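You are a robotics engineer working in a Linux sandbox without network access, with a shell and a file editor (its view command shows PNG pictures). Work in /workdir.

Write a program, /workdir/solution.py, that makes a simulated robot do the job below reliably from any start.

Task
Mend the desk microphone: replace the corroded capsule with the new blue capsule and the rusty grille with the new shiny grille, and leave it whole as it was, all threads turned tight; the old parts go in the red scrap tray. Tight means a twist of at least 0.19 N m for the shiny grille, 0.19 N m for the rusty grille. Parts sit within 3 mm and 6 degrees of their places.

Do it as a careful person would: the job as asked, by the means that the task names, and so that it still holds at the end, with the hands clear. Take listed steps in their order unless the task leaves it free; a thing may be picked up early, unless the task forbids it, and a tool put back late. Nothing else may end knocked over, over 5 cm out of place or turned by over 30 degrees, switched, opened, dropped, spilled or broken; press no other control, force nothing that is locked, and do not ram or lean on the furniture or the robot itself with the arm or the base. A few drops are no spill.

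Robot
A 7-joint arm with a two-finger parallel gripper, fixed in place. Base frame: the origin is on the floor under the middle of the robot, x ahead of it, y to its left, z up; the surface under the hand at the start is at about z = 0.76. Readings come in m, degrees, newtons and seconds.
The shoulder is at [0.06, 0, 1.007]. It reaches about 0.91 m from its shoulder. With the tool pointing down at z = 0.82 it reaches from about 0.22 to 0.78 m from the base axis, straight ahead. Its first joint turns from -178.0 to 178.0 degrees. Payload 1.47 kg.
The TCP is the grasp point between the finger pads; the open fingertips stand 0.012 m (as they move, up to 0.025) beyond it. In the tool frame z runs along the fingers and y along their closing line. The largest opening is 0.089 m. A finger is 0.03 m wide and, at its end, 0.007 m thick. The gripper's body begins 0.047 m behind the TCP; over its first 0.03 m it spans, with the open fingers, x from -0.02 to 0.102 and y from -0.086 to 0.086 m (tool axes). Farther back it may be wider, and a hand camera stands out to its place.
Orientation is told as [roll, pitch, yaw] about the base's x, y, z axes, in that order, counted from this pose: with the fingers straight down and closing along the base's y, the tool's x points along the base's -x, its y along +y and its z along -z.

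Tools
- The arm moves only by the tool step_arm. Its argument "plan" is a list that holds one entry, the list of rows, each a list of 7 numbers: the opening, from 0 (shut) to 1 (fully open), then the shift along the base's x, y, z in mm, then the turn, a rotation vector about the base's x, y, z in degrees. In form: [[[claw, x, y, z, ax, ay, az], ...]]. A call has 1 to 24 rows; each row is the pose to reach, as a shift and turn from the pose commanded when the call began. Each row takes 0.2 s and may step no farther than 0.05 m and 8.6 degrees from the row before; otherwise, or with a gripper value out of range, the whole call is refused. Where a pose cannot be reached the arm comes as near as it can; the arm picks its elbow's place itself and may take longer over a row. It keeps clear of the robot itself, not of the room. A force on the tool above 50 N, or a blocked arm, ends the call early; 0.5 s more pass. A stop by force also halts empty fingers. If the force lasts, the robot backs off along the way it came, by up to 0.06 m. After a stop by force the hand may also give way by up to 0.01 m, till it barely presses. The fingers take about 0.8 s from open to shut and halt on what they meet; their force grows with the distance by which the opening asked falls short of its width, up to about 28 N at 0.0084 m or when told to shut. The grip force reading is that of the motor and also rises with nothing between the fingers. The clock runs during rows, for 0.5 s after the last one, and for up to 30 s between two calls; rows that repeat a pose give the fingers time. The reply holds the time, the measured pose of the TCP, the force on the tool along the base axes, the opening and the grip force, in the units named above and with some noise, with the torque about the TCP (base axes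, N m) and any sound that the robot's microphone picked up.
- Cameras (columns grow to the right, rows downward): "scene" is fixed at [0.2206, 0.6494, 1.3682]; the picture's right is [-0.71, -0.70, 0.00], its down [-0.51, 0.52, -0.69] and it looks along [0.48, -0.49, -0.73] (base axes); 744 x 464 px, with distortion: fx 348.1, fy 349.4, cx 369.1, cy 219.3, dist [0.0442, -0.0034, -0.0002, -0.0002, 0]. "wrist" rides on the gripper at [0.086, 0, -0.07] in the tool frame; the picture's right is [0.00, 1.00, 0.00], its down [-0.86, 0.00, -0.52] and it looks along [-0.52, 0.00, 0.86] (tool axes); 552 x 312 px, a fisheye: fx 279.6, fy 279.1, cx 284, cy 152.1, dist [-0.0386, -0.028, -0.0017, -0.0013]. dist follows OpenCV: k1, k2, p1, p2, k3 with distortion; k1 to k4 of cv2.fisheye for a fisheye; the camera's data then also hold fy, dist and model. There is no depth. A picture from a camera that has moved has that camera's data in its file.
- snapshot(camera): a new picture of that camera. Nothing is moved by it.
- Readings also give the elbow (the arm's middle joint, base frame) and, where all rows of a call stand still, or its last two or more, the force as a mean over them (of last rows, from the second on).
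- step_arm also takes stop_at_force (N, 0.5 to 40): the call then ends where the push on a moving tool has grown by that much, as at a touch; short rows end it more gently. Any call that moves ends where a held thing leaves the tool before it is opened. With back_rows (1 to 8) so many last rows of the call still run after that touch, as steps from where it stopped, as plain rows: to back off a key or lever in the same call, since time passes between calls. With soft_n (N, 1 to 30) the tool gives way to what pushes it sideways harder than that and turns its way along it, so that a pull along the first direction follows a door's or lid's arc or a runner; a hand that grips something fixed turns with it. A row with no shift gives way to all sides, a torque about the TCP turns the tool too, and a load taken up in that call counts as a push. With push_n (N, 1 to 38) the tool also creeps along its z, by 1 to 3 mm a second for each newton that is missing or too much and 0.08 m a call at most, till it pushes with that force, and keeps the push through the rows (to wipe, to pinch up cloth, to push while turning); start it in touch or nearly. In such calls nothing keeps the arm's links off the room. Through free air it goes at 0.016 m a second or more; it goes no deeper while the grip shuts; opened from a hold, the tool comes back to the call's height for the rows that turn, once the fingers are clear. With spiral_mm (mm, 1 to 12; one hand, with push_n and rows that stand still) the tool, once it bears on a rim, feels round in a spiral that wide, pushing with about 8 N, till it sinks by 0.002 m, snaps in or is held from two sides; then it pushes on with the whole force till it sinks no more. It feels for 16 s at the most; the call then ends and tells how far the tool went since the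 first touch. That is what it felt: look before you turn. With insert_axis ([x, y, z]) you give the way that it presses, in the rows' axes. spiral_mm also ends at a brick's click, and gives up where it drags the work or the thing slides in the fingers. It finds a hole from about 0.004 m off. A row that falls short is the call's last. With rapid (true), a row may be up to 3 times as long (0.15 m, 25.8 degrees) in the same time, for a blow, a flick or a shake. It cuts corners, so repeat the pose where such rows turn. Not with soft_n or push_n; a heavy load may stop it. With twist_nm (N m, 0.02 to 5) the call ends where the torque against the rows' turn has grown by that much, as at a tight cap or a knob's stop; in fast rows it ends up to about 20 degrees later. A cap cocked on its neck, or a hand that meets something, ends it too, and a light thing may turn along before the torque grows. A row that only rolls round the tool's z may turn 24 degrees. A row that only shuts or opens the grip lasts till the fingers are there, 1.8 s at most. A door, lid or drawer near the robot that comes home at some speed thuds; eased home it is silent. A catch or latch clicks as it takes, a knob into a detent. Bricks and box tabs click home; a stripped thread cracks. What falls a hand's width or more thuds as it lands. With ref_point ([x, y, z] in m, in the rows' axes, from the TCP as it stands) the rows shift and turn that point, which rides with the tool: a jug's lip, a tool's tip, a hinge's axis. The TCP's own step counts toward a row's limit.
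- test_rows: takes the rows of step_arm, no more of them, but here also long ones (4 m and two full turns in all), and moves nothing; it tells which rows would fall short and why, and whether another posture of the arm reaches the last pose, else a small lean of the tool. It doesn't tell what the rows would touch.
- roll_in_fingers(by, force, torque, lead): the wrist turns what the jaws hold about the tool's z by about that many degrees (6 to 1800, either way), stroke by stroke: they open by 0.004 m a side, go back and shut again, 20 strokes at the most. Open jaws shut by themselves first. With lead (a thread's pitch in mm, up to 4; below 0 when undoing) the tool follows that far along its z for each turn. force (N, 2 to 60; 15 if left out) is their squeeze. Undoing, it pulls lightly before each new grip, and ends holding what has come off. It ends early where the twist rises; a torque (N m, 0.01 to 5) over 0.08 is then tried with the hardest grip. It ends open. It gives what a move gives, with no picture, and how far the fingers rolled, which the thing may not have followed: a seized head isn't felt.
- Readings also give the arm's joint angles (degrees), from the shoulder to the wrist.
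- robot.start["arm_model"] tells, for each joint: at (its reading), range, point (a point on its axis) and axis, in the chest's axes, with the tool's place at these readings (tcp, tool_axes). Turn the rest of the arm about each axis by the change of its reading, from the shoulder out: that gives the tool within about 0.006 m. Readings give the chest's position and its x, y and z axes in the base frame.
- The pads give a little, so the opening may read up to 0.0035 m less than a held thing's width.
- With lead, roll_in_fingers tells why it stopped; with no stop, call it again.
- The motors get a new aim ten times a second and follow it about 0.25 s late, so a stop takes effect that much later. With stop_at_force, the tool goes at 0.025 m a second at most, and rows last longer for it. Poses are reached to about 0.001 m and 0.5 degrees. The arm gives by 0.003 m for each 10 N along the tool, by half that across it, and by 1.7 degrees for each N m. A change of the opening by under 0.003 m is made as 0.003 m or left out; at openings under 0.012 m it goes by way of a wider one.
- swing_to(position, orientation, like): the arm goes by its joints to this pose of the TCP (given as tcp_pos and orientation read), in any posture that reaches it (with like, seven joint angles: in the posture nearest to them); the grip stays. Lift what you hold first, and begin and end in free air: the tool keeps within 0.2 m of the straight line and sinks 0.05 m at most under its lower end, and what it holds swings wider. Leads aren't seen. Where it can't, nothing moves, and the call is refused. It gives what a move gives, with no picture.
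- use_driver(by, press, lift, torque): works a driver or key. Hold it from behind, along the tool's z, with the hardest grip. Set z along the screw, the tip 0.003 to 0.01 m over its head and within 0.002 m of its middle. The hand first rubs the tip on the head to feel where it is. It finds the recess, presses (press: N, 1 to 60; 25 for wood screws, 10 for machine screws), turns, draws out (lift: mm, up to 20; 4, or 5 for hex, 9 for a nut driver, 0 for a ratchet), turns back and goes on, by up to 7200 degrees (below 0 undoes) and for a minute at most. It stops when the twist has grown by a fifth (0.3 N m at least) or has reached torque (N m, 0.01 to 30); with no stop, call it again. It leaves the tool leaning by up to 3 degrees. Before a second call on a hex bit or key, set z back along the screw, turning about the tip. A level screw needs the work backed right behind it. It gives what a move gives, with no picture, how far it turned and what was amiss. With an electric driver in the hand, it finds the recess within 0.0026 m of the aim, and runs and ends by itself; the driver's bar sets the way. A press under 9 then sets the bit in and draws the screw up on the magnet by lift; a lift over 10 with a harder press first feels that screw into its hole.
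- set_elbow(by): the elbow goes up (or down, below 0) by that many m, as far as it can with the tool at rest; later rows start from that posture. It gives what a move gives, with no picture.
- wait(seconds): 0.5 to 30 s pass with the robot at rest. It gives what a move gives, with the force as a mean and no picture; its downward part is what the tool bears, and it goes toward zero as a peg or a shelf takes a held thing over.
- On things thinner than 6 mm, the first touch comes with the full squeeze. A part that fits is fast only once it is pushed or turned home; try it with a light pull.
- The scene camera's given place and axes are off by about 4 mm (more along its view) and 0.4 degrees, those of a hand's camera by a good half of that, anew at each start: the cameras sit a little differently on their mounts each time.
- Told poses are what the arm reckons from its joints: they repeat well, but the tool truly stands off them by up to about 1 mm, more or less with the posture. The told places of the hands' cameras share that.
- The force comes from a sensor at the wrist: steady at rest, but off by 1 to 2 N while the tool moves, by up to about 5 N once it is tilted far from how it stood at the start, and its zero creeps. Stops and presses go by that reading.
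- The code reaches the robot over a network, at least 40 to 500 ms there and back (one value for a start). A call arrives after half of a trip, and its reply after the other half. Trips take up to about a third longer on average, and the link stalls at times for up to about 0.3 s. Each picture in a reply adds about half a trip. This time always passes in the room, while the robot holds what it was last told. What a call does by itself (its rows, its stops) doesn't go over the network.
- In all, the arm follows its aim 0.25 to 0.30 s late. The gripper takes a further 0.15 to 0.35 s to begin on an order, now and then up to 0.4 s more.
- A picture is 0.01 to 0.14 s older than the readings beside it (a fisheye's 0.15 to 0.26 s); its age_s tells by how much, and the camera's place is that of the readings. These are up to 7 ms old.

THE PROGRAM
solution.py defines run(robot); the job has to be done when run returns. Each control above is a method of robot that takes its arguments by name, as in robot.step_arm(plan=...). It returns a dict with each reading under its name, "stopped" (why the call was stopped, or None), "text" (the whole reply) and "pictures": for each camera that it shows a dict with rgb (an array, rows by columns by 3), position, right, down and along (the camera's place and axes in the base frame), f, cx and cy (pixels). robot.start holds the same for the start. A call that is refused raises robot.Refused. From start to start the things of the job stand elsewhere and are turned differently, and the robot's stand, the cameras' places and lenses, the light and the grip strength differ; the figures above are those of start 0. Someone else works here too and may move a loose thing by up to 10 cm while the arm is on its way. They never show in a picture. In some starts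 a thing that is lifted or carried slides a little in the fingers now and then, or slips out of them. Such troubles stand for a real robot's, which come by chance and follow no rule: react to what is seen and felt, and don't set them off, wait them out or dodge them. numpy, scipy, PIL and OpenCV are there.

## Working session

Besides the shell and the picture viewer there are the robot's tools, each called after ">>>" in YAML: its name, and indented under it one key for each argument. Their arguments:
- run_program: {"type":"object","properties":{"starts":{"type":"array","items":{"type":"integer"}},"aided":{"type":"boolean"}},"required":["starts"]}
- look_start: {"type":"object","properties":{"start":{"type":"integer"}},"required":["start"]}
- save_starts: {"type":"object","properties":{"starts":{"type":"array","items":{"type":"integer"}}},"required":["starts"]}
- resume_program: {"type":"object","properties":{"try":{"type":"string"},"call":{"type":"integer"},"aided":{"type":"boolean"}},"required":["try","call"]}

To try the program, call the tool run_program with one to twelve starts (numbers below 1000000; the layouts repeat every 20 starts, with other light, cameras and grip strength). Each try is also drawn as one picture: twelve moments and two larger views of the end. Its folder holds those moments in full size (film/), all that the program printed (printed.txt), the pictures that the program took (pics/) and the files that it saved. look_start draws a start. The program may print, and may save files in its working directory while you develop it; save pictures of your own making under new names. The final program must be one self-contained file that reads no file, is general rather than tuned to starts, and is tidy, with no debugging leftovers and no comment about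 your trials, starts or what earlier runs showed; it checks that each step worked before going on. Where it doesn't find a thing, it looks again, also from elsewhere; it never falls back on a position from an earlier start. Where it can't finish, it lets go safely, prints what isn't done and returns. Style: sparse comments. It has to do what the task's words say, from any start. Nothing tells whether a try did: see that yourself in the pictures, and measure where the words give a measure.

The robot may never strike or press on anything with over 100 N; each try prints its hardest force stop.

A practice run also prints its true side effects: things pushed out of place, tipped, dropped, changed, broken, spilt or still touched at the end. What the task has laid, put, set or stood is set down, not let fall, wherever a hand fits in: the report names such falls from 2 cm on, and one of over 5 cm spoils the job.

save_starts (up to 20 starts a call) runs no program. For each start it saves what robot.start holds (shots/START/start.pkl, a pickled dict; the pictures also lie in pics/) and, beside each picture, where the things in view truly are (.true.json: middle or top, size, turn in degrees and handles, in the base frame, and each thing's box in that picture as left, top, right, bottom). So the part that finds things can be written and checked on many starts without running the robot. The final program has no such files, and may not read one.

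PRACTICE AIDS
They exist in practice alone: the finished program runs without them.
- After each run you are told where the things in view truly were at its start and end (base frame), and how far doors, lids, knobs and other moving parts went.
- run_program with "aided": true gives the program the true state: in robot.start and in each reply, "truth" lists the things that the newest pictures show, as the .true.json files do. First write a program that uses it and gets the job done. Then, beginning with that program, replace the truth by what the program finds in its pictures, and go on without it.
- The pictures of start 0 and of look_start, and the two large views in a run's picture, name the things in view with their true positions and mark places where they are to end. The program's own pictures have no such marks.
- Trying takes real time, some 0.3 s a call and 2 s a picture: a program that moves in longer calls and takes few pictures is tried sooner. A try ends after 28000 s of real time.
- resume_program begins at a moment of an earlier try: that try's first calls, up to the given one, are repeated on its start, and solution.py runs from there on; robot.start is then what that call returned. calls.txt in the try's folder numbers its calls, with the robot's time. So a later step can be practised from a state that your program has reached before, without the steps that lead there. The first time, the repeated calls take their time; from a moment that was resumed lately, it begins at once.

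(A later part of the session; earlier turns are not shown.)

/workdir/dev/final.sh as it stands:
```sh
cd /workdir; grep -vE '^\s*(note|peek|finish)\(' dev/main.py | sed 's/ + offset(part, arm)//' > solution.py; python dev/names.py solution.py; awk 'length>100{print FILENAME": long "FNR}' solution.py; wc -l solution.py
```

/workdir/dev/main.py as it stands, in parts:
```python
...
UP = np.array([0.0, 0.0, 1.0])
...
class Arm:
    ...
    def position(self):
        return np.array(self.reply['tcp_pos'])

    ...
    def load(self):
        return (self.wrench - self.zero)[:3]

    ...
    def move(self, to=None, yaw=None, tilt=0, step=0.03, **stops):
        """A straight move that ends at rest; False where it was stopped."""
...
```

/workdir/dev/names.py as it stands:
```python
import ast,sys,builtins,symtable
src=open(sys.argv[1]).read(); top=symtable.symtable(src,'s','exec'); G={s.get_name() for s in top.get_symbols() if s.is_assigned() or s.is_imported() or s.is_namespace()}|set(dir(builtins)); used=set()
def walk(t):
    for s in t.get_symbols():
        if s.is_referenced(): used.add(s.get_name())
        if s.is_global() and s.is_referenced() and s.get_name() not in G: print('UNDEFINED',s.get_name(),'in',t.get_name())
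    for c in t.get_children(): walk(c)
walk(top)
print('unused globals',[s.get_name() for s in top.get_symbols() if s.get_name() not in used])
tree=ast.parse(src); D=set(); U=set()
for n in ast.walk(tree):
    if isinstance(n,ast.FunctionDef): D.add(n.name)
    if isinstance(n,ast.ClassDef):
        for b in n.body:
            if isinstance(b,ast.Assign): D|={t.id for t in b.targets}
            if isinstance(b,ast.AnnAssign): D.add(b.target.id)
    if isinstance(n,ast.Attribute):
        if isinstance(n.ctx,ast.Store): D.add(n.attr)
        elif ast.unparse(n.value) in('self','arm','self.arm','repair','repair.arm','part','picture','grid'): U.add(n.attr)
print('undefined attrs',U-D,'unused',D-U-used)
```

```bash
cd /workdir && sed -n 1,420p dev/main.py
```

```text
"""Mends the desk microphone: new capsule, the same pop filter, new grille."""
from functools import partial
from typing import NamedTuple

import cv2
import numpy as np
from numpy.linalg import norm
from scipy.optimize import least_squares
from scipy.spatial.transform import Rotation

UP = np.array([0.0, 0.0, 1.0])
FLAT = np.array([1.0, 1.0, 0.0])
BENCH_Z = 0.76       # a first guess, corrected by touch
TRAY_FLOOR = 0.005
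TRANSIT = 0.235      # carried parts clear the microphone at this height
FINGERTIP = 0.0244   # beyond the TCP, with the fingers shut
TIGHT = 0.19         # N m
STROKE = 280         # degrees
STROKE_LEAD = 0.001 * STROKE / 360

# Hue (middle, half range), saturation range and brightness range.
TONES = {
    'blue': (218, 16, 0.36, 1.0, 0.10, 1.0),
    'red': (2, 11, 0.55, 1.0, 0.15, 1.0),
    'yellow': (48, 10, 0.56, 1.0, 0.15, 1.0),
    'rust': (21, 7, 0.28, 0.8, 0.08, 0.6),
    'green': (112, 52, 0.10, 0.4, 0.12, 0.8),
    'dark': (0, 180, 0.0, 0.30, 0.0, 0.36),
    'steel': (0, 180, 0.0, 0.30, 0.12, 1.0),
    'white': (0, 180, 0.0, 0.25, 0.20, 1.0),
}


class Part(NamedTuple):
    """A round part. Heights count from its foot."""
    name: str
    tone: str
    rings: tuple           # its outline as (radius, height) in mm
    height: float          # of the patch that shows its tone
    radius: float          # of that patch
    seat: float = 0.0      # how high its foot stands in the whole microphone
    top: float = 0.0
    width: float = 0.0
    grip: float = 0.0      # height of the TCP that holds it
    squeeze: float = 0.0   # the opening asked for to hold it


DOME = tuple((27.7 * np.cos(t), 26.2 + 32.8 * np.sin(t)) for t in np.linspace(0, 1.5, 20))
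CUP = (*((18, z) for z in np.linspace(0, 28, 10)), (15.1, 32.2))
BASE = Part('microphone', 'dark', ((59.7, 4), (59.7, 12)), height=0.012, radius=0.060)
RUSTY = Part('rusty grille', 'rust', DOME, height=0.029, radius=0.0275,
             seat=0.128, top=0.058, width=0.054, grip=0.029)
FILTER = Part('pop filter', 'yellow', CUP, height=0.018, radius=0.019,
              seat=0.137, top=0.032, width=0.036, grip=0.027, squeeze=0.030)
CORRODED = Part('corroded capsule', 'green', ((10.2, 30.4),), height=0.030, radius=0.0105,
                seat=0.129, top=0.030, width=0.024, grip=0.035)
SHINY = RUSTY._replace(name='shiny grille', tone='steel')
BLUE = CORRODED._replace(name='blue capsule', tone='white')


class Trouble(Exception):
    """A step did not work."""


def wrap(angle):
    return (angle + 180) % 360 - 180


def heading(yaw):
    return np.array([np.cos(np.radians(yaw)), np.sin(np.radians(yaw)), 0.0])


def apart(a, b):
    return norm((a - b)[..., :2], axis=-1)


def sample(image, pixels):
    pixels = pixels.astype(np.float32)
    return cv2.remap(image, pixels[..., 0], pixels[..., 1], cv2.INTER_LINEAR)


def morph(mask, operation, size):
    return cv2.morphologyEx(mask, operation, np.ones((size, size), np.uint8))


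def outlines(mask):
    return cv2.findContours(np.uint8(mask > 0.5), cv2.RETR_EXTERNAL, cv2.CHAIN_APPROX_SIMPLE)[0]


def cloud_of(part):
    turn = np.linspace(0, 2 * np.pi, 90, endpoint=False)
    return 1e-3 * np.vstack([np.c_[r * np.cos(turn), r * np.sin(turn), np.full_like(turn, z)]
                             for r, z in part.rings])


class Grid:
    """Level squares around a point."""
    CELL = 0.002

    def __init__(self, middle, reach):
        steps = np.arange(-reach, reach, self.CELL)
        x, y = np.meshgrid(steps, steps)
        self.points = middle + np.dstack([x, y, 0 * x])

    def mean(self, values, inner, outer):
        n = int(outer / self.CELL)
        r = np.hypot(*np.mgrid[-n:n + 1, -n:n + 1]) * self.CELL
        ring = np.float32((r >= inner) & (r <= outer))
        return cv2.filter2D(values, -1, ring / ring.sum(), borderType=cv2.BORDER_CONSTANT)

    def best(self, score):
        at = np.unravel_index(score.argmax(), score.shape)
        return self.points[at], score[at]


class Picture:
    """A camera's picture; mount is how far it truly is shifted (mm) and turned (mrad)."""

    def __init__(self, data, mount):
        self.lens, self.mount = data, mount
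        self.axes = np.array([data['right'], data['down'], data['along']])
        rgb = np.asarray(data['rgb'], np.float32) / 256
        self.hsv = cv2.cvtColor(cv2.GaussianBlur(rgb, (0, 0), 1.0), cv2.COLOR_RGB2HSV)
        self.lab = cv2.cvtColor(cv2.GaussianBlur(rgb, (0, 0), 0.7), cv2.COLOR_RGB2Lab)
        self.lab[..., 0] /= 2

    def project(self, points, change=0):
        lens, mount = self.lens, 1e-3 * (self.mount + change)
        q = (points - lens['position']) @ self.axes.T - mount[:3]
        q = q @ Rotation.from_rotvec(mount[3:]).as_matrix().T
        side = np.hypot(q[..., 0], q[..., 1]) + 1e-12
        angle = np.minimum(np.arctan2(side, q[..., 2]), 1.2)
        ray, k = angle, list(lens.get('dist', []))
        if lens.get('model') != 'fisheye':
            ray, k = np.tan(angle), k[:2]
        scale = ray * np.polyval([*k[::-1], 1], ray ** 2) / side
        pixels = q[..., :2] * scale[..., None] * [lens['f'], lens.get('fy', lens['f'])]
        return np.where(angle[..., None] < 1.1, pixels + [lens['cx'], lens['cy']] - 0.5, -50.0)

    def mask(self, tone):
        hue, spread, s_low, s_high, v_low, v_high = TONES[tone]
        h, s, v = cv2.split(self.hsv)
        return np.float32((abs(wrap(h - hue)) <= spread) & (s >= s_low) & (s <= s_high)
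                          & (v >= v_low) & (v <= v_high))

    def blot(self, tone):
        return 50 * cv2.GaussianBlur(morph(self.mask(tone), cv2.MORPH_CLOSE, 5), (0, 0), 1.5)

    def shows(self, tone, points):
        return sample(self.mask(tone), self.project(points))

    def patch_score(self, part, grid):
        """Near 1 where the part's foot would have to be to show a patch of its tone and size."""
        seen = self.shows(part.tone, grid.points + UP * part.height)
        outside = 1.3 * part.radius
        return grid.mean(seen, 0, part.radius) - 1.5 * grid.mean(seen, outside, outside + 0.008)

    def spot(self, part, near, reach):
        grid = Grid(near, reach + 0.09)
        foot, score = grid.best(self.patch_score(part, grid) * (apart(grid.points, near) < reach))
        return foot if score > 0.45 else None

    def edges(self, image, cloud, change, window):
        """The cloud's outline points, the edge pixels beside them, their normals and a count."""
        pixels = self.project(cloud, change)
        hull = cv2.convexHull(np.float32(pixels), returnPoints=False)[:, 0]
        outline = pixels[hull]
        along = np.roll(outline, -1, 0) - np.roll(outline, 1, 0)
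        normal = along[:, ::-1] * [1, -1] / (norm(along, axis=1)[:, None] + 1e-9)
        steps = np.arange(-window - 1, window + 1.01, 0.2)
        values = np.atleast_3d(sample(image, outline[:, None] + steps[:, None] * normal[:, None]))
        contrast = norm(values[:, 10:] - values[:, :-10], axis=-1)
        at = contrast.argmax(1)
        half = np.array(image.shape[1::-1]) / 2
        good = ((at > 0) & (at < contrast.shape[1] - 1) & (contrast.max(1) > 5)
                & (abs(outline - half) < half - window - 3).all(1))
        found = outline + steps[5:-5][at][:, None] * normal
        return hull[good], found[good], normal[good], len(hull)


def fit(pictures, parts, foot, ways=np.eye(3)[:2], calibrate=False, windows=(12, 6, 3, 2, 2)):
    """Moves a stack of parts, and if asked the camera's mount, until outlines lie on edges.

    Gives the first part's foot, the mount's change and the share of outline that matches.
    """
    sights = [(picture, cloud_of(part) + UP * (part.seat - parts[0].seat),
               picture.blot(part.tone)) for picture in pictures for part in parts]

    def unpack(x):
        return foot + 1e-3 * x[:len(ways)] @ ways, x[len(ways):] if calibrate else 0

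    def misses(x):
        at, change = unpack(x)
        return np.concatenate([
            ((picture.project(cloud[hull] + at, change) - found) * normal).sum(1)
            for (picture, cloud, _), (hull, found, normal, _) in zip(sights, matches)])

    prior = np.r_[np.full(len(ways), 0.05), np.full(6 * calibrate, 0.3)]
    guess = 0 * prior
    for window in windows:
        at, change = unpack(guess)
        matches = [picture.edges(blot if window > 3 else picture.lab, cloud + at, change, window)
                   for picture, cloud, blot in sights]
        cap = window / 4
        guess = least_squares(lambda x: np.r_[cap * np.arctan(misses(x) / cap), prior * x], guess).x
    return *unpack(guess), np.sum(abs(misses(guess)) < 1) / sum(m[3] for m in matches)


def spot_microphone(picture, floor):
    """A dark foot on the blue tray with a rusty head over it."""
    grid = Grid(UP * floor, 0.8)
    base = grid.mean(picture.shows(BASE.tone, grid.points + UP * BASE.height), 0, 0.055)
    tray = grid.mean(picture.shows('blue', grid.points), 0.066, 0.085)
    head = picture.shows(RUSTY.tone, grid.points + UP * (RUSTY.seat + RUSTY.height))
    return grid.best(base * tray * grid.mean(head, 0, 0.024))


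def spot_scrap_tray(picture, near):
    """The middle of the red tray's floor and the direction of one of its sides."""
    grid = Grid(near, 0.45)
    floor, rim = (picture.shows('red', grid.points + UP * z) for z in (0.004, 0.024))
    red = morph(floor * rim, cv2.MORPH_CLOSE, 5)
    for outline in sorted(outlines(red), key=cv2.contourArea, reverse=True):
        middle, sides, angle = cv2.minAreaRect(outline)
        full = cv2.contourArea(cv2.convexHull(outline)) > 0.8 * np.prod(sides)
        if full and all(0.10 < side * grid.CELL < 0.145 for side in sides):
            return grid.points[0, 0] + np.r_[np.multiply(middle, grid.CELL), 0.004], angle
    return None


def job_tray(picture, grid):
    area = np.zeros(grid.points.shape[:2], np.uint8)
    found = outlines(morph(picture.shows('blue', grid.points), cv2.MORPH_OPEN, 3))
    if found:
        cv2.fillConvexPoly(area, cv2.convexHull(max(found, key=cv2.contourArea)), 1)
    return area


class Arm:
    """Keeps count of the commanded pose, so that moves can be asked for in the base frame."""
    FULL = 0.089

    def __init__(self, robot):
        self.robot, self.reply, self.opening = robot, robot.start, self.FULL
        model = robot.start['arm_model']
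        shoulder, elbow, wrist = np.array(model['point'])[[1, 3, 5]]
        self.shoulder = shoulder + robot.start['chest position']
        self.length = norm(elbow - shoulder) + norm(wrist - elbow) - 0.006
        self.wrist = wrist - model['tcp']
        self.zero = self.wrench
        self.sync()

    @property
    def position(self):
        return np.array(self.reply['tcp_pos'])

    @property
    def attitude(self):
        return Rotation.from_euler('xyz', self.reply['orientation'], degrees=True)

    @property
    def wrench(self):
        force = self.reply.get('mean force', self.reply['wrist_force'])
        return np.r_[force, self.reply['wrist_torque']]

    @property
    def load(self):
        return (self.wrench - self.zero)[:3]

    @property
    def twist(self):
        return (self.wrench - self.zero)[5]

    def tare(self):
        self.zero = self.wrench

    def heard(self, *sounds):
        return any(sound in str(self.reply.get('heard')) for sound in sounds)

    def holds(self, part):
        return abs(self.reply['width'] - part.width) < 0.004 and self.opening < part.width

    def home(self, point):
        """The yaw in the middle of the wrist's range; it turns the camera away from the robot."""
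        x, y, _ = point - self.shoulder
        return np.degrees(np.arctan2(y, x)) - 180

    def reach(self, z):
        rise = z + self.wrist[2] - self.shoulder[2]
        return norm(self.wrist[:2]) + np.sqrt(self.length ** 2 - rise ** 2)

    def nearest(self, point):
        """The point, drawn in to where the upright tool reaches."""
        out = (point - self.shoulder) * FLAT
        return point - out * max(0, 1 - self.reach(point[2]) / norm(out))

    def sync(self):
        self.aim, self.turn = self.position, self.attitude
        _, self.tilt, yaw = self.reply['orientation']
        rough = self.home(self.aim) - self.reply['joint angles'][6]
        self.yaw = rough + wrap(yaw - rough)

    def send(self, rows, **stops):
        plan = [[self.opening / self.FULL, *map(float, row)] for row in rows]
        self.reply = self.robot.step_arm(plan=[plan], **stops)
        if self.reply['stopped']:
            self.sync()
            if 'left the tool' in self.reply['stopped']:
                raise Trouble('it slipped out of the fingers')
        return self.reply['stopped']

    def move(self, to=None, yaw=None, tilt=0, step=0.03, **stops):
        """A straight move that ends at rest; False where it was stopped."""
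        start = np.r_[self.aim, self.tilt, self.yaw]
        way = np.r_[self.aim if to is None else to, tilt, self.yaw if yaw is None else yaw] - start
        count = int(np.ceil(max(norm(way[:3]) / step, norm(way[3:]) / 8, 1)))
        path = [start + way * min(1, (i + 1) / count) for i in range(count + 2)]
        while path:
            poses, path = path[:24], path[24:]
            turns = [Rotation.from_euler('yz', pose[3:], degrees=True) for pose in poses]
            rows = [np.r_[1000 * (pose[:3] - self.aim),
                          (turn * self.turn.inv()).as_rotvec(degrees=True)]
                    for pose, turn in zip(poses, turns)]
            stopped, end = self.send(rows, **stops), poses[-1]
            if stopped and "row's line" not in stopped:
                return False
            if stopped:
                end = start + way * ((self.position - start[:3]) @ way[:3]) / (way[:3] @ way[:3])
                path = []
            self.aim, (self.tilt, self.yaw), self.turn = end[:3], end[3:], turns[-1]
        return not stopped

    def go(self, to, yaw=None, tilt=0, step=0.03):
        """A move through free air, corrected until the readings agree."""
        yaw = self.yaw if yaw is None else yaw
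        for _ in range(3):
            if not self.move(to, yaw, tilt, step):
                raise Trouble('the arm met something on its way')
            miss = self.position - to
            if norm(miss) < 0.0008 and (self.attitude * self.turn.inv()).magnitude() < 0.008:
                return
            self.sync()
            self.aim = self.aim - np.clip(miss, -0.0002, 0.0002)
        if norm(miss) > 0.003:
            raise Trouble('the arm does not reach the place')

    def feel(self, to, force):
        """Creeps toward a point; True where it touched on the way."""
        return not self.move(to, step=0.0025, stop_at_force=force)

    def bear_down(self, force):
        """Goes on down in small steps until the load lasts."""
        for _ in range(20):
            self.move(self.aim - UP * 0.001)
            if self.load[2] > force:
                return

    def grip(self, opening):
        self.opening = min(opening, self.FULL)
        self.send([np.zeros(6)] * 3)


class Repair:
    def __init__(self, robot):
        self.robot, self.arm = robot, Arm(robot)
        self.mount = np.zeros(6)
        self.mic = UP * (BENCH_Z + TRAY_FLOOR)
        self.loose = {}
        self.carried = None
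        self.taken_from = None

    # Getting about and looking

    def look(self):
        return Picture(self.robot.snapshot(camera='wrist')['pictures']['wrist'], self.mount)

    def above(self, point, height):
        return self.arm.nearest(point * FLAT + UP * (self.mic[2] + height))

    def rise(self):
        arm = self.arm
        if arm.aim[2] < self.mic[2] + 0.08:
            arm.go(self.above(arm.aim, 0.10), step=0.015)
        if arm.aim[2] < self.mic[2] + TRANSIT - 0.005:
            arm.go(self.above(arm.aim, TRANSIT))

    def travel(self, point, yaw):
        self.rise()
        if not self.carried:
            self.arm.opening = 0.07
        self.arm.go(self.above(point, TRANSIT), yaw)

    def overview(self, point):
        self.rise()
        if not self.carried:
            self.arm.opening = Arm.FULL
        self.arm.go(self.above(point, 0.325), self.arm.home(point), tilt=20)
        return self.look()

    def search(self, name, spot):
        """Looks from over the microphone, then from around it, until spot gives an answer."""
        home = self.arm.home(self.mic)
        for shift, side in ((0, 0), (0.14, 90), (0.14, -90), (0.12, 0)):
            found = spot(self.overview(self.mic + shift * heading(home + side)))
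            if found is not None:
                return found
        raise Trouble(f'{name} is nowhere to be seen')

    def find_microphone(self):
        arm = self.arm
        scene = self.robot.snapshot(camera='scene')['pictures']['scene']
        guesses = [spot_microphone(picture, self.mic[2])
                   for picture in (Picture(scene, np.zeros(6)), self.look())]
        places = [place for place, score in sorted(guesses, key=lambda g: -g[1]) if score > 0.2]
        places += [arm.shoulder - 0.5 * heading(arm.home(arm.aim) + turn) for turn in (0, 35, -35)]
        for place in places:
            foot, score = spot_microphone(self.overview(place), self.mic[2])
            note('coarse', score)
            if score > 0.2 and self.calibrate(foot):
                return
```

```bash
cd /workdir && sed -n 420,840p dev/main.py
```

```text
                return
        raise Trouble('it is nowhere to be seen')

    def calibrate(self, foot):
        """Views from all round the microphone give its axis and the camera's true mount."""
        arm, pictures = self.arm, []
        for turn, height in ((0, 0.275), (120, 0.22), (0, 0.22), (-120, 0.22)):
            arm.go(self.above(foot, height), arm.home(foot) + turn)
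            pictures.append(self.look())
        foot, _, share = fit(pictures, [BASE, RUSTY], foot, calibrate=True)
        if share < 0.5 or any(picture.spot(BASE, foot, 0.012) is None for picture in pictures):
            return False
        self.mic = foot
        foot = foot + UP * self.feel_top(RUSTY)
        self.mic, change, share = fit(pictures, [BASE, RUSTY], foot, calibrate=True)
        self.mount = self.mount + change
        note('calibrate', self.mic, self.mount, share)
        return share > 0.5

    def feel_top(self, part):
        """By a light touch: how far the microphone's top is over where the part's should be."""
        arm, top = self.arm, self.mic + UP * (part.seat + part.top + FINGERTIP)
        arm.go(top + UP * 0.025)
        arm.grip(0)
        arm.feel(top - UP * 0.012, 4)
        proud = arm.position[2] - top[2]
        arm.go(top + UP * 0.025)
        note('crown', proud)
        return proud

    def over_microphone(self):
        """Goes over the microphone and finds its axis anew."""
        for _ in range(4):
            self.travel(self.mic, self.arm.home(self.mic))
            picture = self.look()
            foot = picture.spot(BASE, self.mic, 0.015)
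            if foot is not None:
                foot, _, share = fit([picture], [BASE], foot)
                note('mic', foot, share)
            if foot is None or share < 0.45:
                foot = self.search('the microphone', lambda p: p.spot(BASE, self.mic, 0.15))
            elif apart(foot, self.mic) < 0.004:
                self.mic = foot
                return picture
            self.mic = foot
        raise Trouble('the microphone is not seen clearly')

    def bears(self, part, expected):
        """Whether the part is uppermost on the microphone; a touch settles a surprise."""
        picture = self.over_microphone()
        top = Grid(self.mic + UP * (part.seat + part.top), part.radius / 2)
        note('bears', part.name, expected, picture.shows(part.tone, top.points).mean())
        if (picture.shows(part.tone, top.points).mean() > 0.4) == expected:
            return expected
        return self.feel_top(part) > -0.005

    def spot_loose(self, picture):
        """Notes where loose parts stand: on the job tray or, if very clear, beside it."""
        grid = Grid(self.mic, 0.36)
        beside = cv2.distanceTransform(1 - job_tray(picture, grid), cv2.DIST_L2, 5) * grid.CELL
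        grid.points[beside > 0] -= UP * TRAY_FLOOR
        doubt = 0.15 * (beside > 0)
        free = (beside < 0.07) & (apart(grid.points, self.mic) > BASE.radius)
        scrap = spot_scrap_tray(picture, self.mic)
        if scrap:
            free &= apart(grid.points, scrap[0]) > 0.06
        self.loose = {}
        for part in (SHINY, FILTER, BLUE, RUSTY, CORRODED):
            foot, score = grid.best((picture.patch_score(part, grid) - doubt) * free)
            note('loose', part.name, foot, score)
            if score > 0.65:
                self.loose[part] = foot
                free &= apart(grid.points, foot) > part.radius + 0.008
        return self.loose

    def spot_free(self, picture):
        """A bare place on the job tray with room for the hand."""
        self.spot_loose(picture)
        grid = Grid(self.mic, 0.3)
        bare = np.uint8(picture.shows('blue', grid.points) > 0.5) * job_tray(picture, grid)
        room = cv2.distanceTransform(bare, cv2.DIST_L2, 5) * grid.CELL
        stretch = apart(grid.points, self.arm.shoulder)
        fits = (room > 0.03) & (stretch < self.arm.reach(self.mic[2] + TRANSIT))
        score = np.minimum(room, 0.045) + 0.5 * np.minimum(apart(grid.points, self.mic), 0.13)
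        place, score = grid.best((score - 0.02 * stretch) * fits)
        return place if score > 0 else None

    def free_yaw(self, part, foot, yaws=None):
        """The yaw nearest to home at which hand and fingers clear what stands around."""
        home = self.arm.home(foot)
        yaws = home + (np.arange(-135, 136, 15) if yaws is None else wrap(yaws - home))
        hand = (-0.04, 0.105, 0.075)   # back, front and side in the tool's axes
        fingers = (-0.016, 0.016, part.width / 2 + 0.025)
        things = [(self.mic, 0.025, hand), (self.mic, 0.05, fingers)]
        things += [(place, other.radius, fingers)
                   for other, place in self.loose.items() if other != part]

        def room(yaw):
            gaps = []
            for place, radius, (back, front, side) in things:
                x, y = (foot - place) @ heading(yaw), abs((foot - place) @ heading(yaw + 90))
                gaps.append(max(back - x, x - front, y - side) - radius)
            return min(*gaps, 0.012) - 2e-5 * abs(yaw - home)

        return max(yaws[abs(yaws - home) <= 140], key=room)

    # Taking parts and putting them down

    def check_hold(self, part):
        if not self.arm.holds(part):
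            raise Trouble('it is not in the fingers')

    def close_on(self, part):
        self.arm.grip(part.squeeze)
        self.check_hold(part)

    def let_go(self, part):
        self.arm.grip(part.width + 0.012)
        self.carried = None

    def regrip(self, part, point, yaw=None):
        self.let_go(part)
        self.arm.move(point)
        self.arm.go(point, yaw)
        self.close_on(part)

    def grasp(self, part, foot):
        arm = self.arm
        arm.go(foot + UP * (part.top + 0.035))
        arm.grip(part.width + 0.015)
        if not arm.move(foot + UP * part.grip, stop_at_force=5):
            raise Trouble('the fingers met something on the way down')
        self.close_on(part)
        self.taken_from = foot

    def lift(self, part, height):
        self.carried = part
        self.arm.go(self.arm.position + UP * height, step=0.006)
        self.check_hold(part)

    def fetch(self, part):
        """Picks a loose part up, after a last look from close by."""
        for _ in range(4):
            foot = self.search(f'the {part.name}', lambda p: self.spot_loose(p).get(part))
            self.travel(foot, self.free_yaw(part, foot))
            self.arm.go(self.above(foot, part.grip + 0.06))
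            picture = self.look()
            foot = picture.spot(part, foot, 0.012)
            if foot is None:
                continue
            foot, _, share = fit([picture], [part], foot)
            note('fetch', part.name, foot, share)
            if share > 0.5:
                self.grasp(part, foot)
                return self.lift(part, 0.03)
        raise Trouble('it is not seen clearly')

    def unscrew(self, part):
        """Turns stroke by stroke until a light pull brings the part off."""
        arm, home = self.arm, self.arm.home(self.mic)
        self.travel(self.mic, home - STROKE / 2)
        self.grasp(part, self.mic + UP * part.seat)
        point = arm.aim
        for _ in range(9):
            if not arm.feel(point + UP * 0.008, 5):
                return self.lift(part, 0.045)
            self.regrip(part, point, home - STROKE / 2)
            arm.move(yaw=arm.yaw + 3)
            if arm.move(point + UP * STROKE_LEAD, home + STROKE / 2, twist_nm=0.3):
                point = arm.aim
        raise Trouble('it does not come off its thread')

    def pull(self, limit):
        """Draws upward in small steps; False where the pull passes the limit first."""
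        arm = self.arm
        start = arm.aim
        arm.tare()
        for _ in range(40):
            arm.move(arm.aim + UP * 0.0015)
            if -arm.load[2] > limit:
                break
            if arm.position[2] > start[2] + 0.005:
                if -arm.load[2] < 8:
                    return True
                break
        arm.move(start, step=0.003)
        return False

    def pull_off(self, part):
        self.grasp(part, self.mic + UP * part.seat)
        if not self.pull(36):
            raise Trouble('it sticks')
        self.lift(part, 0.035)

    def take(self, part, fitted):
        if self.carried is part:
            return
        if not self.bears(part, fitted):
            self.fetch(part)
        elif part in (RUSTY, SHINY):
            self.unscrew(part)
        else:
            self.pull_off(part)

    def set_down(self, part, foot):
        """Lowers the held part until it stands; True where it is then seen there."""
        arm = self.arm
        arm.go(foot + UP * (part.grip + 0.045))
        peek(self, 'down')
        if not arm.feel(foot + UP * (part.grip - 0.012), 3):
            raise Trouble('nothing was felt under it')
        note('landed', arm.position - foot - UP * part.grip)
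        self.let_go(part)
        arm.go(self.above(foot, part.grip + 0.08), step=0.015)
        return self.look().spot(part, foot, 0.02) is not None

    def scrap(self, part):
        """Sets the held part down in its own half of the red tray."""
        arm, spot = self.arm, partial(spot_scrap_tray, near=self.mic)
        self.travel(arm.aim, arm.home(arm.aim))
        for _ in range(4):
            middle, angle = spot(self.look()) or self.search('the scrap tray', spot)
            yaw = self.free_yaw(part, middle, angle + np.arange(0, 360, 90))
            side = heading(yaw + 90)
            foot = (middle + heading(yaw) * (-0.025 if part is RUSTY else 0.031)
                    + side * np.clip((self.mic - middle) @ side, -0.007, 0.007))
            there = apart(foot, arm.aim) < 0.01 and abs(arm.tilt) < 1
            self.travel(foot, yaw)
            if there:
                break
        else:
            raise Trouble('the scrap tray is not seen clearly')
        if not self.set_down(part, foot) and part in self.spot_loose(self.overview(self.mic)):
            raise Trouble('it did not stay in the tray')

    def park(self, part):
        self.travel(self.mic, self.arm.home(self.mic))
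        foot = self.spot_free(self.look())
        for _ in range(4):
            if foot is not None:
                note('park', foot)
                self.travel(foot, self.free_yaw(part, foot))
                if self.look().shows('blue', Grid(foot, 0.018).points).mean() > 0.95:
                    return self.set_down(part, foot)
            foot = self.search('a free place', self.spot_free)
        raise Trouble('no place stays free for it')

    # Fitting parts

    def seen_foot(self, part):
        """Where the held part's foot is, as it may have slid down in the fingers."""
        picture, foot = self.look(), self.arm.position - UP * part.grip
        ways = np.array([UP, heading(self.arm.yaw + 90)])
        fits = [fit([picture], [part], foot - UP * drop, ways, windows=(3, 2))
                for drop in np.arange(0, 0.023, 0.0015)]
        seen, _, share = max(fits, key=lambda result: result[2])
        note('slid', seen - foot, share)
        return seen if share > 0.6 else foot

    def lower_on(self, part, force, rest, leeway):
        """Lowers the held part on the microphone, and tries beside that where it lands on a rim.

        rest is how high over its seat the part should then stand; above leeway it has missed.
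        """
        arm, seat = self.arm, self.mic + UP * (part.seat + part.grip)
        for shift, side in [(0, 0)] + [(r, a) for r in (0.0015, 0.003) for a in (0, 180, 90, 270)]:
            target = seat + shift * heading(arm.home(seat) + side) + offset(part, arm)
            over = target + UP * (part.top + 0.015)
            arm.go(over)
            arm.tare()
            arm.feel(target - UP * 0.01, force)
            arm.bear_down(force - 1.5)
            proud = arm.position[2] - seat[2]
            note('landed', arm.position - seat)
            if proud < -0.005:
                raise Trouble('nothing was felt under it')
            slid = proud > rest + 0.002
            if slid and part is not SHINY:
                proud = self.seen_foot(part)[2] + part.grip - seat[2]
            if proud < leeway:
                if slid:
                    self.regrip(part, seat + UP * rest)
                    arm.bear_down(force - 1.5)
                self.carried = None
                return
            arm.move(over, step=0.006)
            self.check_hold(part)
        raise Trouble('it does not go down on its seat')

    def press_in(self, part):
        """Pushes until the capsule snaps in, making up for the arm's sideways give."""
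        arm = self.arm
        self.lower_on(part, force=4, rest=0.001, leeway=0.004)
        inward = heading(arm.home(self.mic))
        start = arm.position
        for _ in range(30):
            if arm.heard('snap', 'click') or arm.load[2] > 40:
                break
            arm.move(arm.aim + 0.002 * (0.3 * inward - UP) + 0.00015 * arm.load * FLAT)
        snapped = arm.heard('snap', 'click')
        arm.move(start - UP * 0.0015, step=0.004)
        if not snapped and self.pull(3):
            self.lift(part, 0.035)
            raise Trouble('it did not snap in')

    def slip_on(self, part):
        self.lower_on(part, force=9, rest=0.0, leeway=0.004)
        self.arm.move(self.mic * FLAT + UP * self.arm.position[2])

    def screw_on(self, part):
        arm, home = self.arm, self.arm.home(self.mic)
        arm.go(arm.aim, home + STROKE / 2)
        self.lower_on(part, force=4, rest=0.0035, leeway=0.033)
        point = self.mic * FLAT + UP * arm.position[2]
        arm.move(point - UP * 0.001)
        for stroke in range(8):
            point = point - UP * STROKE_LEAD
            if not arm.move(point - UP * 0.0005, home - STROKE / 2, twist_nm=0.1):
                if stroke == 0:
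                    raise Trouble('it sits askew on its thread')
                if arm.yaw < home - STROKE / 2 + 60:
                    self.regrip(part, point, home)
                if self.tighten():
                    return
            self.regrip(part, point, home + STROKE / 2)
        raise Trouble('its thread does not take')

    def tighten(self):
        """Turns on in ever smaller steps; False where the twist does not build up."""
        arm = self.arm
        last = arm.yaw - 55
        while arm.yaw > last:
            if arm.twist > 2 * TIGHT:
                return True
            if not arm.move(yaw=arm.yaw - np.interp(arm.twist / TIGHT, [1, 1.5], [3, 0.5])):
                raise Trouble('the hand met something')
        return arm.twist > 1.3 * TIGHT

    # The job

    def remove(self, part, put_away):
        self.take(part, fitted=True)
        put_away(part)

    def install(self, part, fasten):
        self.take(part, fitted=False)
        self.over_microphone()
        fasten(part)
        self.let_go(part)
        if abs(self.feel_top(part)) > 0.002:
            raise Trouble('it does not sit at its proper height')

    def clear_up(self):
        for part in {RUSTY, CORRODED} & set(self.spot_loose(self.overview(self.mic))):
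            self.fetch(part)
            self.scrap(part)

    def free_hand(self):
        """Sets a carried part down, lets go of anything else, and comes up."""
        arm, part = self.arm, self.carried
        if part and arm.holds(part):
            try:
                self.park(part)
            except Trouble:
                self.travel(self.taken_from, self.free_yaw(part, self.taken_from))
                self.set_down(part, self.taken_from)
        self.carried = None
        if arm.reply['width'] > arm.opening:
            arm.grip(arm.reply['width'] + 0.012)
        self.rise()

    def attempt(self, name, step, *arguments):
        """Tries a step three times at most; True once it has worked."""
        for _ in range(3):
            try:
                note('STEP', name)
                step(*arguments)
                return True
            except (Trouble, self.robot.Refused) as trouble:
                print(f'Trying to {name}: {trouble}.')
                note('TROUBLE', name, trouble)
                peek(self, 'trouble')
            try:
                self.free_hand()
            except (Trouble, self.robot.Refused) as trouble:
                print(f'Trying to free the hand: {trouble}.')
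        return False


def run(robot):
    repair = Repair(robot)
    steps = [
        ('find the microphone', repair.find_microphone),
        ('scrap the rusty grille', repair.remove, RUSTY, repair.scrap),
        ('lift the pop filter off', repair.remove, FILTER, repair.park),
        ('scrap the corroded capsule', repair.remove, CORRODED, repair.scrap),
        ('press the blue capsule in', repair.install, BLUE, repair.press_in),
        ('put the pop filter back', repair.install, FILTER, repair.slip_on),
        ('screw the shiny grille tight', repair.install, SHINY, repair.screw_on),
        ('leave no old part outside the scrap tray', repair.clear_up),
    ]
    while steps and repair.attempt(*steps[0]):
        steps.pop(0)
    repair.attempt('move the hand clear', repair.overview, repair.arm.aim)
    if steps:
        print('Not done:', '; '.join(step[0] for step in steps))
    else:
        print('The microphone is mended.')
    finish(repair)
```

```bash
cd /workdir && python - <<'EOF'
p='dev/main.py'
s=open(p).read()
old='''            arm.move(arm.aim + UP * 0.0015)
            if -arm.load[2] > limit:
                break
            if arm.position[2] > start[2] + 0.005:
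                if -arm.load[2] < 8:
                    return True
                break
'''
new='''            arm.move(arm.aim + UP * 0.0015)
            if arm.position[2] > start[2] + 0.005:
                arm.move()
                if -arm.load[2] < 8:  # more is the whole microphone's weight
                    return True
                break
            if -arm.load[2] > limit:
                break
'''
assert old in s
open(p,'w').write(s.replace(old,new))
EOF
sh dev/final.sh; python -c "import ast;ast.parse(open('solution.py').read())"; grep -n "note(\|peek(\|offset(\|finish(\|open(" solution.py; ls runs 2>/dev/null | tail -5; ls
```

```text
unused globals ['run']
undefined attrs set() unused {'__init__', 'run'}
813 solution.py
022_start5065
022_start6066
022_start7067
022_start8068
022_start9069
__pycache__
dev
pics
runs
shots
solution.py
start0
tools_dump.py
```

```bash
cd /workdir && sed -i "s/  # more is the whole microphone's weight/  # or the microphone has come up with it/" dev/main.py && sh dev/final.sh && grep -n "def pull(" -A18 solution.py && md5sum solution.py
```

```text
unused globals ['run']
undefined attrs set() unused {'run', '__init__'}
813 solution.py
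585:    def pull(self, limit):
586-        """Draws upward in small steps; False where the pull passes the limit first."""
587-        arm = self.arm
588-        start = arm.aim
589-        arm.tare()
590-        for _ in range(40):
591-            arm.move(arm.aim + UP * 0.0015)
592-            if arm.position[2] > start[2] + 0.005:
593-                arm.move()
594-                if -arm.load[2] < 8:  # or the microphone has come up with it
595-                    return True
596-                break
597-            if -arm.load[2] > limit:
598-                break
599-        arm.move(start, step=0.003)
600-        return False
601-
602-    def pull_off(self, part):
603-        self.grasp(part, self.mic + UP * part.seat)
3bc55d15c526a435dc2ce0aca3a921b5  solution.py
```

>>> run_program:
  starts: [20103,21112,22116,23114,24110,25111,26113,27115,28117,29118,30119,31100]
  aided: false

```text
start 20103: the program ran to its end; ended at 549 s after 291 calls; force stops 0; side effects: none; picture: runs/023_start20103/film.png
truly, at the start (base frame, m): blue capsule middle [0.242, 0.561, 0.781], turned -45.0 degrees; shiny grille middle [0.309, 0.613, 0.794], turned -45.0 degrees; rusty grille middle [0.411, 0.482, 0.922], turned -45.0 degrees; mic scrap top [0.523, 0.365, 0.769], turned -45.0 degrees; desk microphone middle [0.411, 0.482, 0.833], turned -45.0 degrees; red scrap tray middle [0.523, 0.365, 0.777], turned -45.0 degrees
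truly, at the end (base frame, m): shiny grille middle [0.41, 0.483, 0.922], turned 80.0 degrees; corroded capsule middle [0.497, 0.347, 0.784], turned -55.0 degrees; rusty grille middle [0.535, 0.386, 0.798], turned -154.0 degrees; mic scrap top [0.523, 0.365, 0.769], turned -45.0 degrees; desk microphone middle [0.41, 0.483, 0.833], turned -46.0 degrees; microphone job tray middle [0.395, 0.467, 0.767], turned -45.0 degrees; red scrap tray middle [0.523, 0.365, 0.777], turned -45.0 degrees; flat screwdriver middle [0.541, 0.661, 0.775], turned 50.0 degrees; pliers middle [0.599, 0.588, 0.768], turned 35.0 degrees; cross screwdriver middle [0.495, 0.693, 0.775], turned 39.0 degrees; insulating tape middle [0.629, 0.488, 0.769], turned -45.0 degrees; insulating tape middle [0.693, 0.538, 0.769], turned -45.0 degrees; block battery middle [0.687, 0.402, 0.768], turned -35.0 degrees
The microphone is mended.

start 21112: the program ran to its end; ended at 554 s after 278 calls; force stops 0; side effects: none; picture: runs/023_start21112/film.png
truly, at the start (base frame, m): blue capsule middle [0.278, 0.596, 0.781], turned -45.0 degrees; shiny grille middle [0.344, 0.648, 0.794], turned -45.0 degrees; rusty grille middle [0.447, 0.518, 0.922], turned -45.0 degrees; mic scrap top [0.559, 0.4, 0.769], turned -45.0 degrees; desk microphone middle [0.447, 0.518, 0.833], turned -45.0 degrees; red scrap tray middle [0.559, 0.4, 0.777], turned -45.0 degrees; microphone job tray middle [0.431, 0.502, 0.767], turned -45.0 degrees
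truly, at the end (base frame, m): shiny grille middle [0.447, 0.518, 0.922], turned 86.0 degrees; corroded capsule middle [0.532, 0.383, 0.784], turned -54.0 degrees; rusty grille middle [0.572, 0.421, 0.798], turned -150.0 degrees; mic scrap top [0.559, 0.4, 0.769], turned -45.0 degrees; desk microphone middle [0.447, 0.518, 0.833], turned -46.0 degrees; microphone job tray middle [0.432, 0.502, 0.767], turned -45.0 degrees; red scrap tray middle [0.559, 0.4, 0.777], turned -45.0 degrees; flat screwdriver middle [0.576, 0.696, 0.775], turned 50.0 degrees; pliers middle [0.634, 0.624, 0.768], turned 35.0 degrees; insulating tape middle [0.665, 0.523, 0.769], turned -45.0 degrees; cross screwdriver middle [0.53, 0.728, 0.775], turned 39.0 degrees; block battery middle [0.722, 0.438, 0.768], turned -35.0 degrees; insulating tape middle [0.728, 0.573, 0.769], turned -45.0 degrees
The microphone is mended.

start 22116: the program ran to its end; ended at 634 s after 290 calls; force stops 0; side effects: none; picture: runs/023_start22116/film.png
truly, at the start (base frame, m): blue capsule middle [0.278, 0.596, 0.781], turned -45.0 degrees; shiny grille middle [0.344, 0.649, 0.794], turned -45.0 degrees; rusty grille middle [0.447, 0.518, 0.922], turned -45.0 degrees; mic scrap top [0.558, 0.4, 0.769], turned -45.0 degrees
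truly, at the end (base frame, m): shiny grille middle [0.446, 0.519, 0.922], turned 81.0 degrees; corroded capsule middle [0.532, 0.383, 0.784], turned -54.0 degrees; rusty grille middle [0.571, 0.422, 0.798], turned -153.0 degrees; mic scrap top [0.558, 0.401, 0.769], turned -45.0 degrees; desk microphone middle [0.446, 0.519, 0.833], turned -46.0 degrees; microphone job tray middle [0.431, 0.502, 0.767], turned -45.0 degrees; red scrap tray middle [0.558, 0.401, 0.777], turned -45.0 degrees; flat screwdriver middle [0.576, 0.697, 0.775], turned 50.0 degrees; pliers middle [0.634, 0.624, 0.768], turned 35.0 degrees; cross screwdriver middle [0.53, 0.729, 0.775], turned 39.0 degrees; insulating tape middle [0.664, 0.524, 0.769], turned -45.0 degrees; block battery middle [0.722, 0.438, 0.768], turned -35.0 degrees; insulating tape middle [0.728, 0.573, 0.769], turned -45.0 degrees
The microphone is mended.

start 23114: the program ran to its end; ended at 623 s after 287 calls; force stops 0; side effects: none; picture: runs/023_start23114/film.png
truly, at the start (base frame, m): blue capsule middle [0.207, 0.384, 0.781], turned -45.0 degrees; shiny grille middle [0.273, 0.436, 0.794], turned -45.0 degrees; rusty grille middle [0.376, 0.306, 0.922], turned -45.0 degrees; mic scrap top [0.488, 0.188, 0.769], turned -45.0 degrees; desk microphone middle [0.376, 0.306, 0.833], turned -45.0 degrees; microphone job tray middle [0.361, 0.29, 0.767], turned -45.0 degrees
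truly, at the end (base frame, m): shiny grille middle [0.377, 0.306, 0.922], turned 74.0 degrees; corroded capsule middle [0.461, 0.17, 0.784], turned -43.0 degrees; rusty grille middle [0.502, 0.21, 0.798], turned -147.0 degrees; mic scrap top [0.488, 0.188, 0.769], turned -45.0 degrees; desk microphone middle [0.377, 0.306, 0.833], turned -46.0 degrees; microphone job tray middle [0.361, 0.29, 0.767], turned -45.0 degrees; red scrap tray middle [0.488, 0.188, 0.777], turned -45.0 degrees; flat screwdriver middle [0.505, 0.485, 0.775], turned 50.0 degrees; pliers middle [0.564, 0.412, 0.768], turned 35.0 degrees; cross screwdriver middle [0.459, 0.516, 0.775], turned 39.0 degrees; insulating tape middle [0.594, 0.311, 0.769], turned -45.0 degrees; insulating tape middle [0.657, 0.361, 0.769], turned -45.0 degrees; block battery middle [0.652, 0.226, 0.768], turned -35.0 degrees
The microphone is mended.

start 24110: the program ran to its end; ended at 667 s after 282 calls; force stops 0; side effects: none; picture: runs/023_start24110/film.png
truly, at the start (base frame, m): blue capsule middle [0.242, 0.49, 0.781], turned -45.0 degrees; shiny grille middle [0.309, 0.542, 0.794], turned -45.0 degrees; rusty grille middle [0.411, 0.412, 0.922], turned -45.0 degrees; mic scrap top [0.523, 0.294, 0.769], turned -45.0 degrees; desk microphone middle [0.411, 0.412, 0.833], turned -45.0 degrees; microphone job tray middle [0.396, 0.396, 0.767], turned -45.0 degrees; red scrap tray middle [0.523, 0.294, 0.777], turned -45.0 degrees
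truly, at the end (base frame, m): shiny grille middle [0.412, 0.412, 0.922], turned 78.0 degrees; corroded capsule middle [0.498, 0.278, 0.784], turned -50.0 degrees; rusty grille middle [0.537, 0.318, 0.798], turned -150.0 degrees; mic scrap top [0.523, 0.294, 0.769], turned -45.0 degrees; desk microphone middle [0.412, 0.412, 0.833], turned -46.0 degrees; microphone job tray middle [0.396, 0.396, 0.767], turned -45.0 degrees; red scrap tray middle [0.523, 0.294, 0.777], turned -45.0 degrees; flat screwdriver middle [0.541, 0.591, 0.775], turned 50.0 degrees; pliers middle [0.599, 0.518, 0.768], turned 35.0 degrees; cross screwdriver middle [0.495, 0.622, 0.775], turned 39.0 degrees; insulating tape middle [0.629, 0.417, 0.769], turned -45.0 degrees; insulating tape middle [0.693, 0.467, 0.769], turned -45.0 degrees; block battery middle [0.687, 0.332, 0.768], turned -35.0 degrees
The microphone is mended.

start 25111: the program ran to its end; ended at 610 s after 290 calls; force stops 0; side effects: none; picture: runs/023_start25111/film.png
truly, at the start (base frame, m): blue capsule middle [0.313, 0.419, 0.781], turned -45.0 degrees; shiny grille middle [0.38, 0.472, 0.794], turned -45.0 degrees; rusty grille middle [0.482, 0.341, 0.922], turned -45.0 degrees; mic scrap top [0.594, 0.224, 0.769], turned -45.0 degrees; desk microphone middle [0.482, 0.341, 0.833], turned -45.0 degrees; microphone job tray middle [0.467, 0.325, 0.767], turned -45.0 degrees
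truly, at the end (base frame, m): shiny grille middle [0.482, 0.341, 0.922], turned 75.0 degrees; corroded capsule middle [0.567, 0.205, 0.784], turned -39.0 degrees; rusty grille middle [0.606, 0.245, 0.798], turned -144.0 degrees; mic scrap top [0.594, 0.224, 0.769], turned -45.0 degrees; desk microphone middle [0.482, 0.341, 0.833], turned -46.0 degrees; microphone job tray middle [0.467, 0.326, 0.767], turned -45.0 degrees; red scrap tray middle [0.594, 0.224, 0.777], turned -45.0 degrees; flat screwdriver middle [0.611, 0.52, 0.775], turned 50.0 degrees; pliers middle [0.67, 0.447, 0.768], turned 35.0 degrees; cross screwdriver middle [0.565, 0.552, 0.775], turned 39.0 degrees; insulating tape middle [0.7, 0.347, 0.769], turned -45.0 degrees; insulating tape middle [0.764, 0.396, 0.769], turned -45.0 degrees; block battery middle [0.758, 0.261, 0.768], turned -35.0 degrees
The microphone is mended.

start 26113: the program ran to its end; ended at 628 s after 283 calls; force stops 0; side effects: none; picture: runs/023_start26113/film.png
truly, at the start (base frame, m): blue capsule middle [0.243, 0.49, 0.781], turned -45.0 degrees; shiny grille middle [0.309, 0.542, 0.794], turned -45.0 degrees; rusty grille middle [0.412, 0.412, 0.922], turned -45.0 degrees; mic scrap top [0.523, 0.294, 0.769], turned -45.0 degrees
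truly, at the end (base frame, m): shiny grille middle [0.411, 0.411, 0.922], turned 78.0 degrees; corroded capsule middle [0.496, 0.277, 0.784], turned -50.0 degrees; rusty grille middle [0.537, 0.317, 0.798], turned -150.0 degrees; mic scrap top [0.523, 0.294, 0.769], turned -45.0 degrees; desk microphone middle [0.411, 0.411, 0.833], turned -46.0 degrees; microphone job tray middle [0.396, 0.396, 0.767], turned -45.0 degrees; red scrap tray middle [0.523, 0.294, 0.777], turned -45.0 degrees; flat screwdriver middle [0.541, 0.59, 0.775], turned 50.0 degrees; pliers middle [0.599, 0.518, 0.768], turned 35.0 degrees; cross screwdriver middle [0.495, 0.622, 0.775], turned 39.0 degrees; insulating tape middle [0.629, 0.417, 0.769], turned -45.0 degrees; block battery middle [0.687, 0.331, 0.768], turned -35.0 degrees; insulating tape middle [0.693, 0.467, 0.769], turned -45.0 degrees
The microphone is mended.

start 27115: the program ran to its end; ended at 541 s after 288 calls; force stops 0; side effects: none; picture: runs/023_start27115/film.png
truly, at the start (base frame, m): blue capsule middle [0.278, 0.455, 0.781], turned -45.0 degrees; shiny grille middle [0.344, 0.507, 0.794], turned -45.0 degrees; rusty grille middle [0.447, 0.376, 0.922], turned -45.0 degrees; mic scrap top [0.559, 0.259, 0.769], turned -45.0 degrees
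truly, at the end (base frame, m): shiny grille middle [0.447, 0.377, 0.922], turned 78.0 degrees; corroded capsule middle [0.531, 0.239, 0.784], turned -43.0 degrees; rusty grille middle [0.572, 0.28, 0.798], turned -150.0 degrees; mic scrap top [0.559, 0.259, 0.769], turned -45.0 degrees; desk microphone middle [0.447, 0.377, 0.833], turned -46.0 degrees; microphone job tray middle [0.431, 0.361, 0.767], turned -45.0 degrees; red scrap tray middle [0.559, 0.259, 0.777], turned -45.0 degrees; flat screwdriver middle [0.576, 0.555, 0.775], turned 50.0 degrees; pliers middle [0.634, 0.482, 0.768], turned 35.0 degrees; cross screwdriver middle [0.53, 0.587, 0.775], turned 39.0 degrees; insulating tape middle [0.665, 0.382, 0.769], turned -45.0 degrees; insulating tape middle [0.728, 0.432, 0.769], turned -45.0 degrees; block battery middle [0.722, 0.296, 0.768], turned -35.0 degrees
The microphone is mended.

start 28117: the program ran to its end; ended at 563 s after 270 calls; force stops 0; side effects: none; picture: runs/023_start28117/film.png
truly, at the start (base frame, m): blue capsule middle [0.207, 0.525, 0.781], turned -45.0 degrees; shiny grille middle [0.274, 0.578, 0.794], turned -45.0 degrees; rusty grille middle [0.376, 0.447, 0.922], turned -45.0 degrees; mic scrap top [0.488, 0.33, 0.769], turned -45.0 degrees; desk microphone middle [0.376, 0.447, 0.833], turned -45.0 degrees; microphone job tray middle [0.361, 0.431, 0.767], turned -45.0 degrees; red scrap tray middle [0.488, 0.33, 0.777], turned -45.0 degrees
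truly, at the end (base frame, m): shiny grille middle [0.376, 0.447, 0.922], turned 78.0 degrees; corroded capsule middle [0.462, 0.311, 0.784], turned -55.0 degrees; rusty grille middle [0.502, 0.351, 0.798], turned -155.0 degrees; mic scrap top [0.488, 0.329, 0.769], turned -45.0 degrees; desk microphone middle [0.376, 0.447, 0.833], turned -46.0 degrees; microphone job tray middle [0.361, 0.431, 0.767], turned -45.0 degrees; red scrap tray middle [0.488, 0.329, 0.777], turned -45.0 degrees; flat screwdriver middle [0.506, 0.626, 0.775], turned 50.0 degrees; pliers middle [0.564, 0.553, 0.768], turned 35.0 degrees; cross screwdriver middle [0.46, 0.658, 0.775], turned 39.0 degrees; insulating tape middle [0.594, 0.453, 0.769], turned -45.0 degrees; insulating tape middle [0.658, 0.502, 0.769], turned -45.0 degrees; block battery middle [0.652, 0.367, 0.768], turned -35.0 degrees
The microphone is mended.

start 29118: the program ran to its end; ended at 542 s after 281 calls; force stops 0; side effects: none; picture: runs/023_start29118/film.png
truly, at the start (base frame, m): blue capsule middle [0.313, 0.49, 0.781], turned -45.0 degrees; shiny grille middle [0.38, 0.543, 0.794], turned -45.0 degrees; rusty grille middle [0.482, 0.412, 0.922], turned -45.0 degrees; mic scrap top [0.594, 0.294, 0.769], turned -45.0 degrees
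truly, at the end (base frame, m): shiny grille middle [0.482, 0.412, 0.922], turned 79.0 degrees; corroded capsule middle [0.566, 0.276, 0.784], turned -44.0 degrees; rusty grille middle [0.607, 0.317, 0.798], turned -145.0 degrees; mic scrap top [0.594, 0.294, 0.769], turned -45.0 degrees; desk microphone middle [0.482, 0.412, 0.833], turned -46.0 degrees; microphone job tray middle [0.466, 0.396, 0.767], turned -45.0 degrees; red scrap tray middle [0.594, 0.294, 0.777], turned -45.0 degrees; flat screwdriver middle [0.611, 0.591, 0.775], turned 50.0 degrees; pliers middle [0.67, 0.518, 0.768], turned 35.0 degrees; cross screwdriver middle [0.565, 0.622, 0.775], turned 39.0 degrees; insulating tape middle [0.7, 0.417, 0.769], turned -45.0 degrees; block battery middle [0.758, 0.332, 0.768], turned -35.0 degrees; insulating tape middle [0.763, 0.467, 0.769], turned -45.0 degrees
The microphone is mended.

start 30119: the program ran to its end; ended at 550 s after 277 calls; force stops 0; side effects: none; picture: runs/023_start30119/film.png
truly, at the start (base frame, m): blue capsule middle [0.207, 0.455, 0.781], turned -45.0 degrees; shiny grille middle [0.274, 0.507, 0.794], turned -45.0 degrees; rusty grille middle [0.376, 0.376, 0.922], turned -45.0 degrees; mic scrap top [0.488, 0.259, 0.769], turned -45.0 degrees; desk microphone middle [0.376, 0.376, 0.833], turned -45.0 degrees
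truly, at the end (base frame, m): shiny grille middle [0.376, 0.376, 0.922], turned 82.0 degrees; corroded capsule middle [0.46, 0.241, 0.784], turned -54.0 degrees; rusty grille middle [0.502, 0.28, 0.798], turned -150.0 degrees; mic scrap top [0.488, 0.259, 0.769], turned -45.0 degrees; desk microphone middle [0.376, 0.376, 0.833], turned -46.0 degrees; microphone job tray middle [0.361, 0.361, 0.767], turned -45.0 degrees; red scrap tray middle [0.488, 0.259, 0.777], turned -45.0 degrees; flat screwdriver middle [0.506, 0.555, 0.775], turned 50.0 degrees; pliers middle [0.564, 0.482, 0.768], turned 35.0 degrees; cross screwdriver middle [0.46, 0.587, 0.775], turned 39.0 degrees; insulating tape middle [0.594, 0.382, 0.769], turned -45.0 degrees; insulating tape middle [0.658, 0.431, 0.769], turned -45.0 degrees; block battery middle [0.652, 0.296, 0.768], turned -35.0 degrees
The microphone is mended.

start 31100: the program ran to its end; ended at 554 s after 282 calls; force stops 0; side effects: none; picture: runs/023_start31100/film.png
truly, at the start (base frame, m): blue capsule middle [0.242, 0.419, 0.781], turned -45.0 degrees; shiny grille middle [0.309, 0.472, 0.794], turned -45.0 degrees; rusty grille middle [0.411, 0.341, 0.922], turned -45.0 degrees; mic scrap top [0.523, 0.224, 0.769], turned -45.0 degrees; desk microphone middle [0.411, 0.341, 0.833], turned -45.0 degrees
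truly, at the end (base frame, m): shiny grille middle [0.412, 0.341, 0.922], turned 76.0 degrees; corroded capsule middle [0.496, 0.205, 0.784], turned -44.0 degrees; rusty grille middle [0.537, 0.246, 0.798], turned -150.0 degrees; mic scrap top [0.523, 0.224, 0.769], turned -45.0 degrees; desk microphone middle [0.412, 0.341, 0.833], turned -46.0 degrees; microphone job tray middle [0.396, 0.326, 0.767], turned -45.0 degrees; red scrap tray middle [0.523, 0.224, 0.777], turned -45.0 degrees; flat screwdriver middle [0.541, 0.52, 0.775], turned 50.0 degrees; pliers middle [0.599, 0.447, 0.768], turned 35.0 degrees; cross screwdriver middle [0.495, 0.552, 0.775], turned 39.0 degrees; insulating tape middle [0.629, 0.347, 0.769], turned -45.0 degrees; insulating tape middle [0.693, 0.396, 0.769], turned -45.0 degrees; block battery middle [0.687, 0.261, 0.768], turned -35.0 degrees
The microphone is mended.
```

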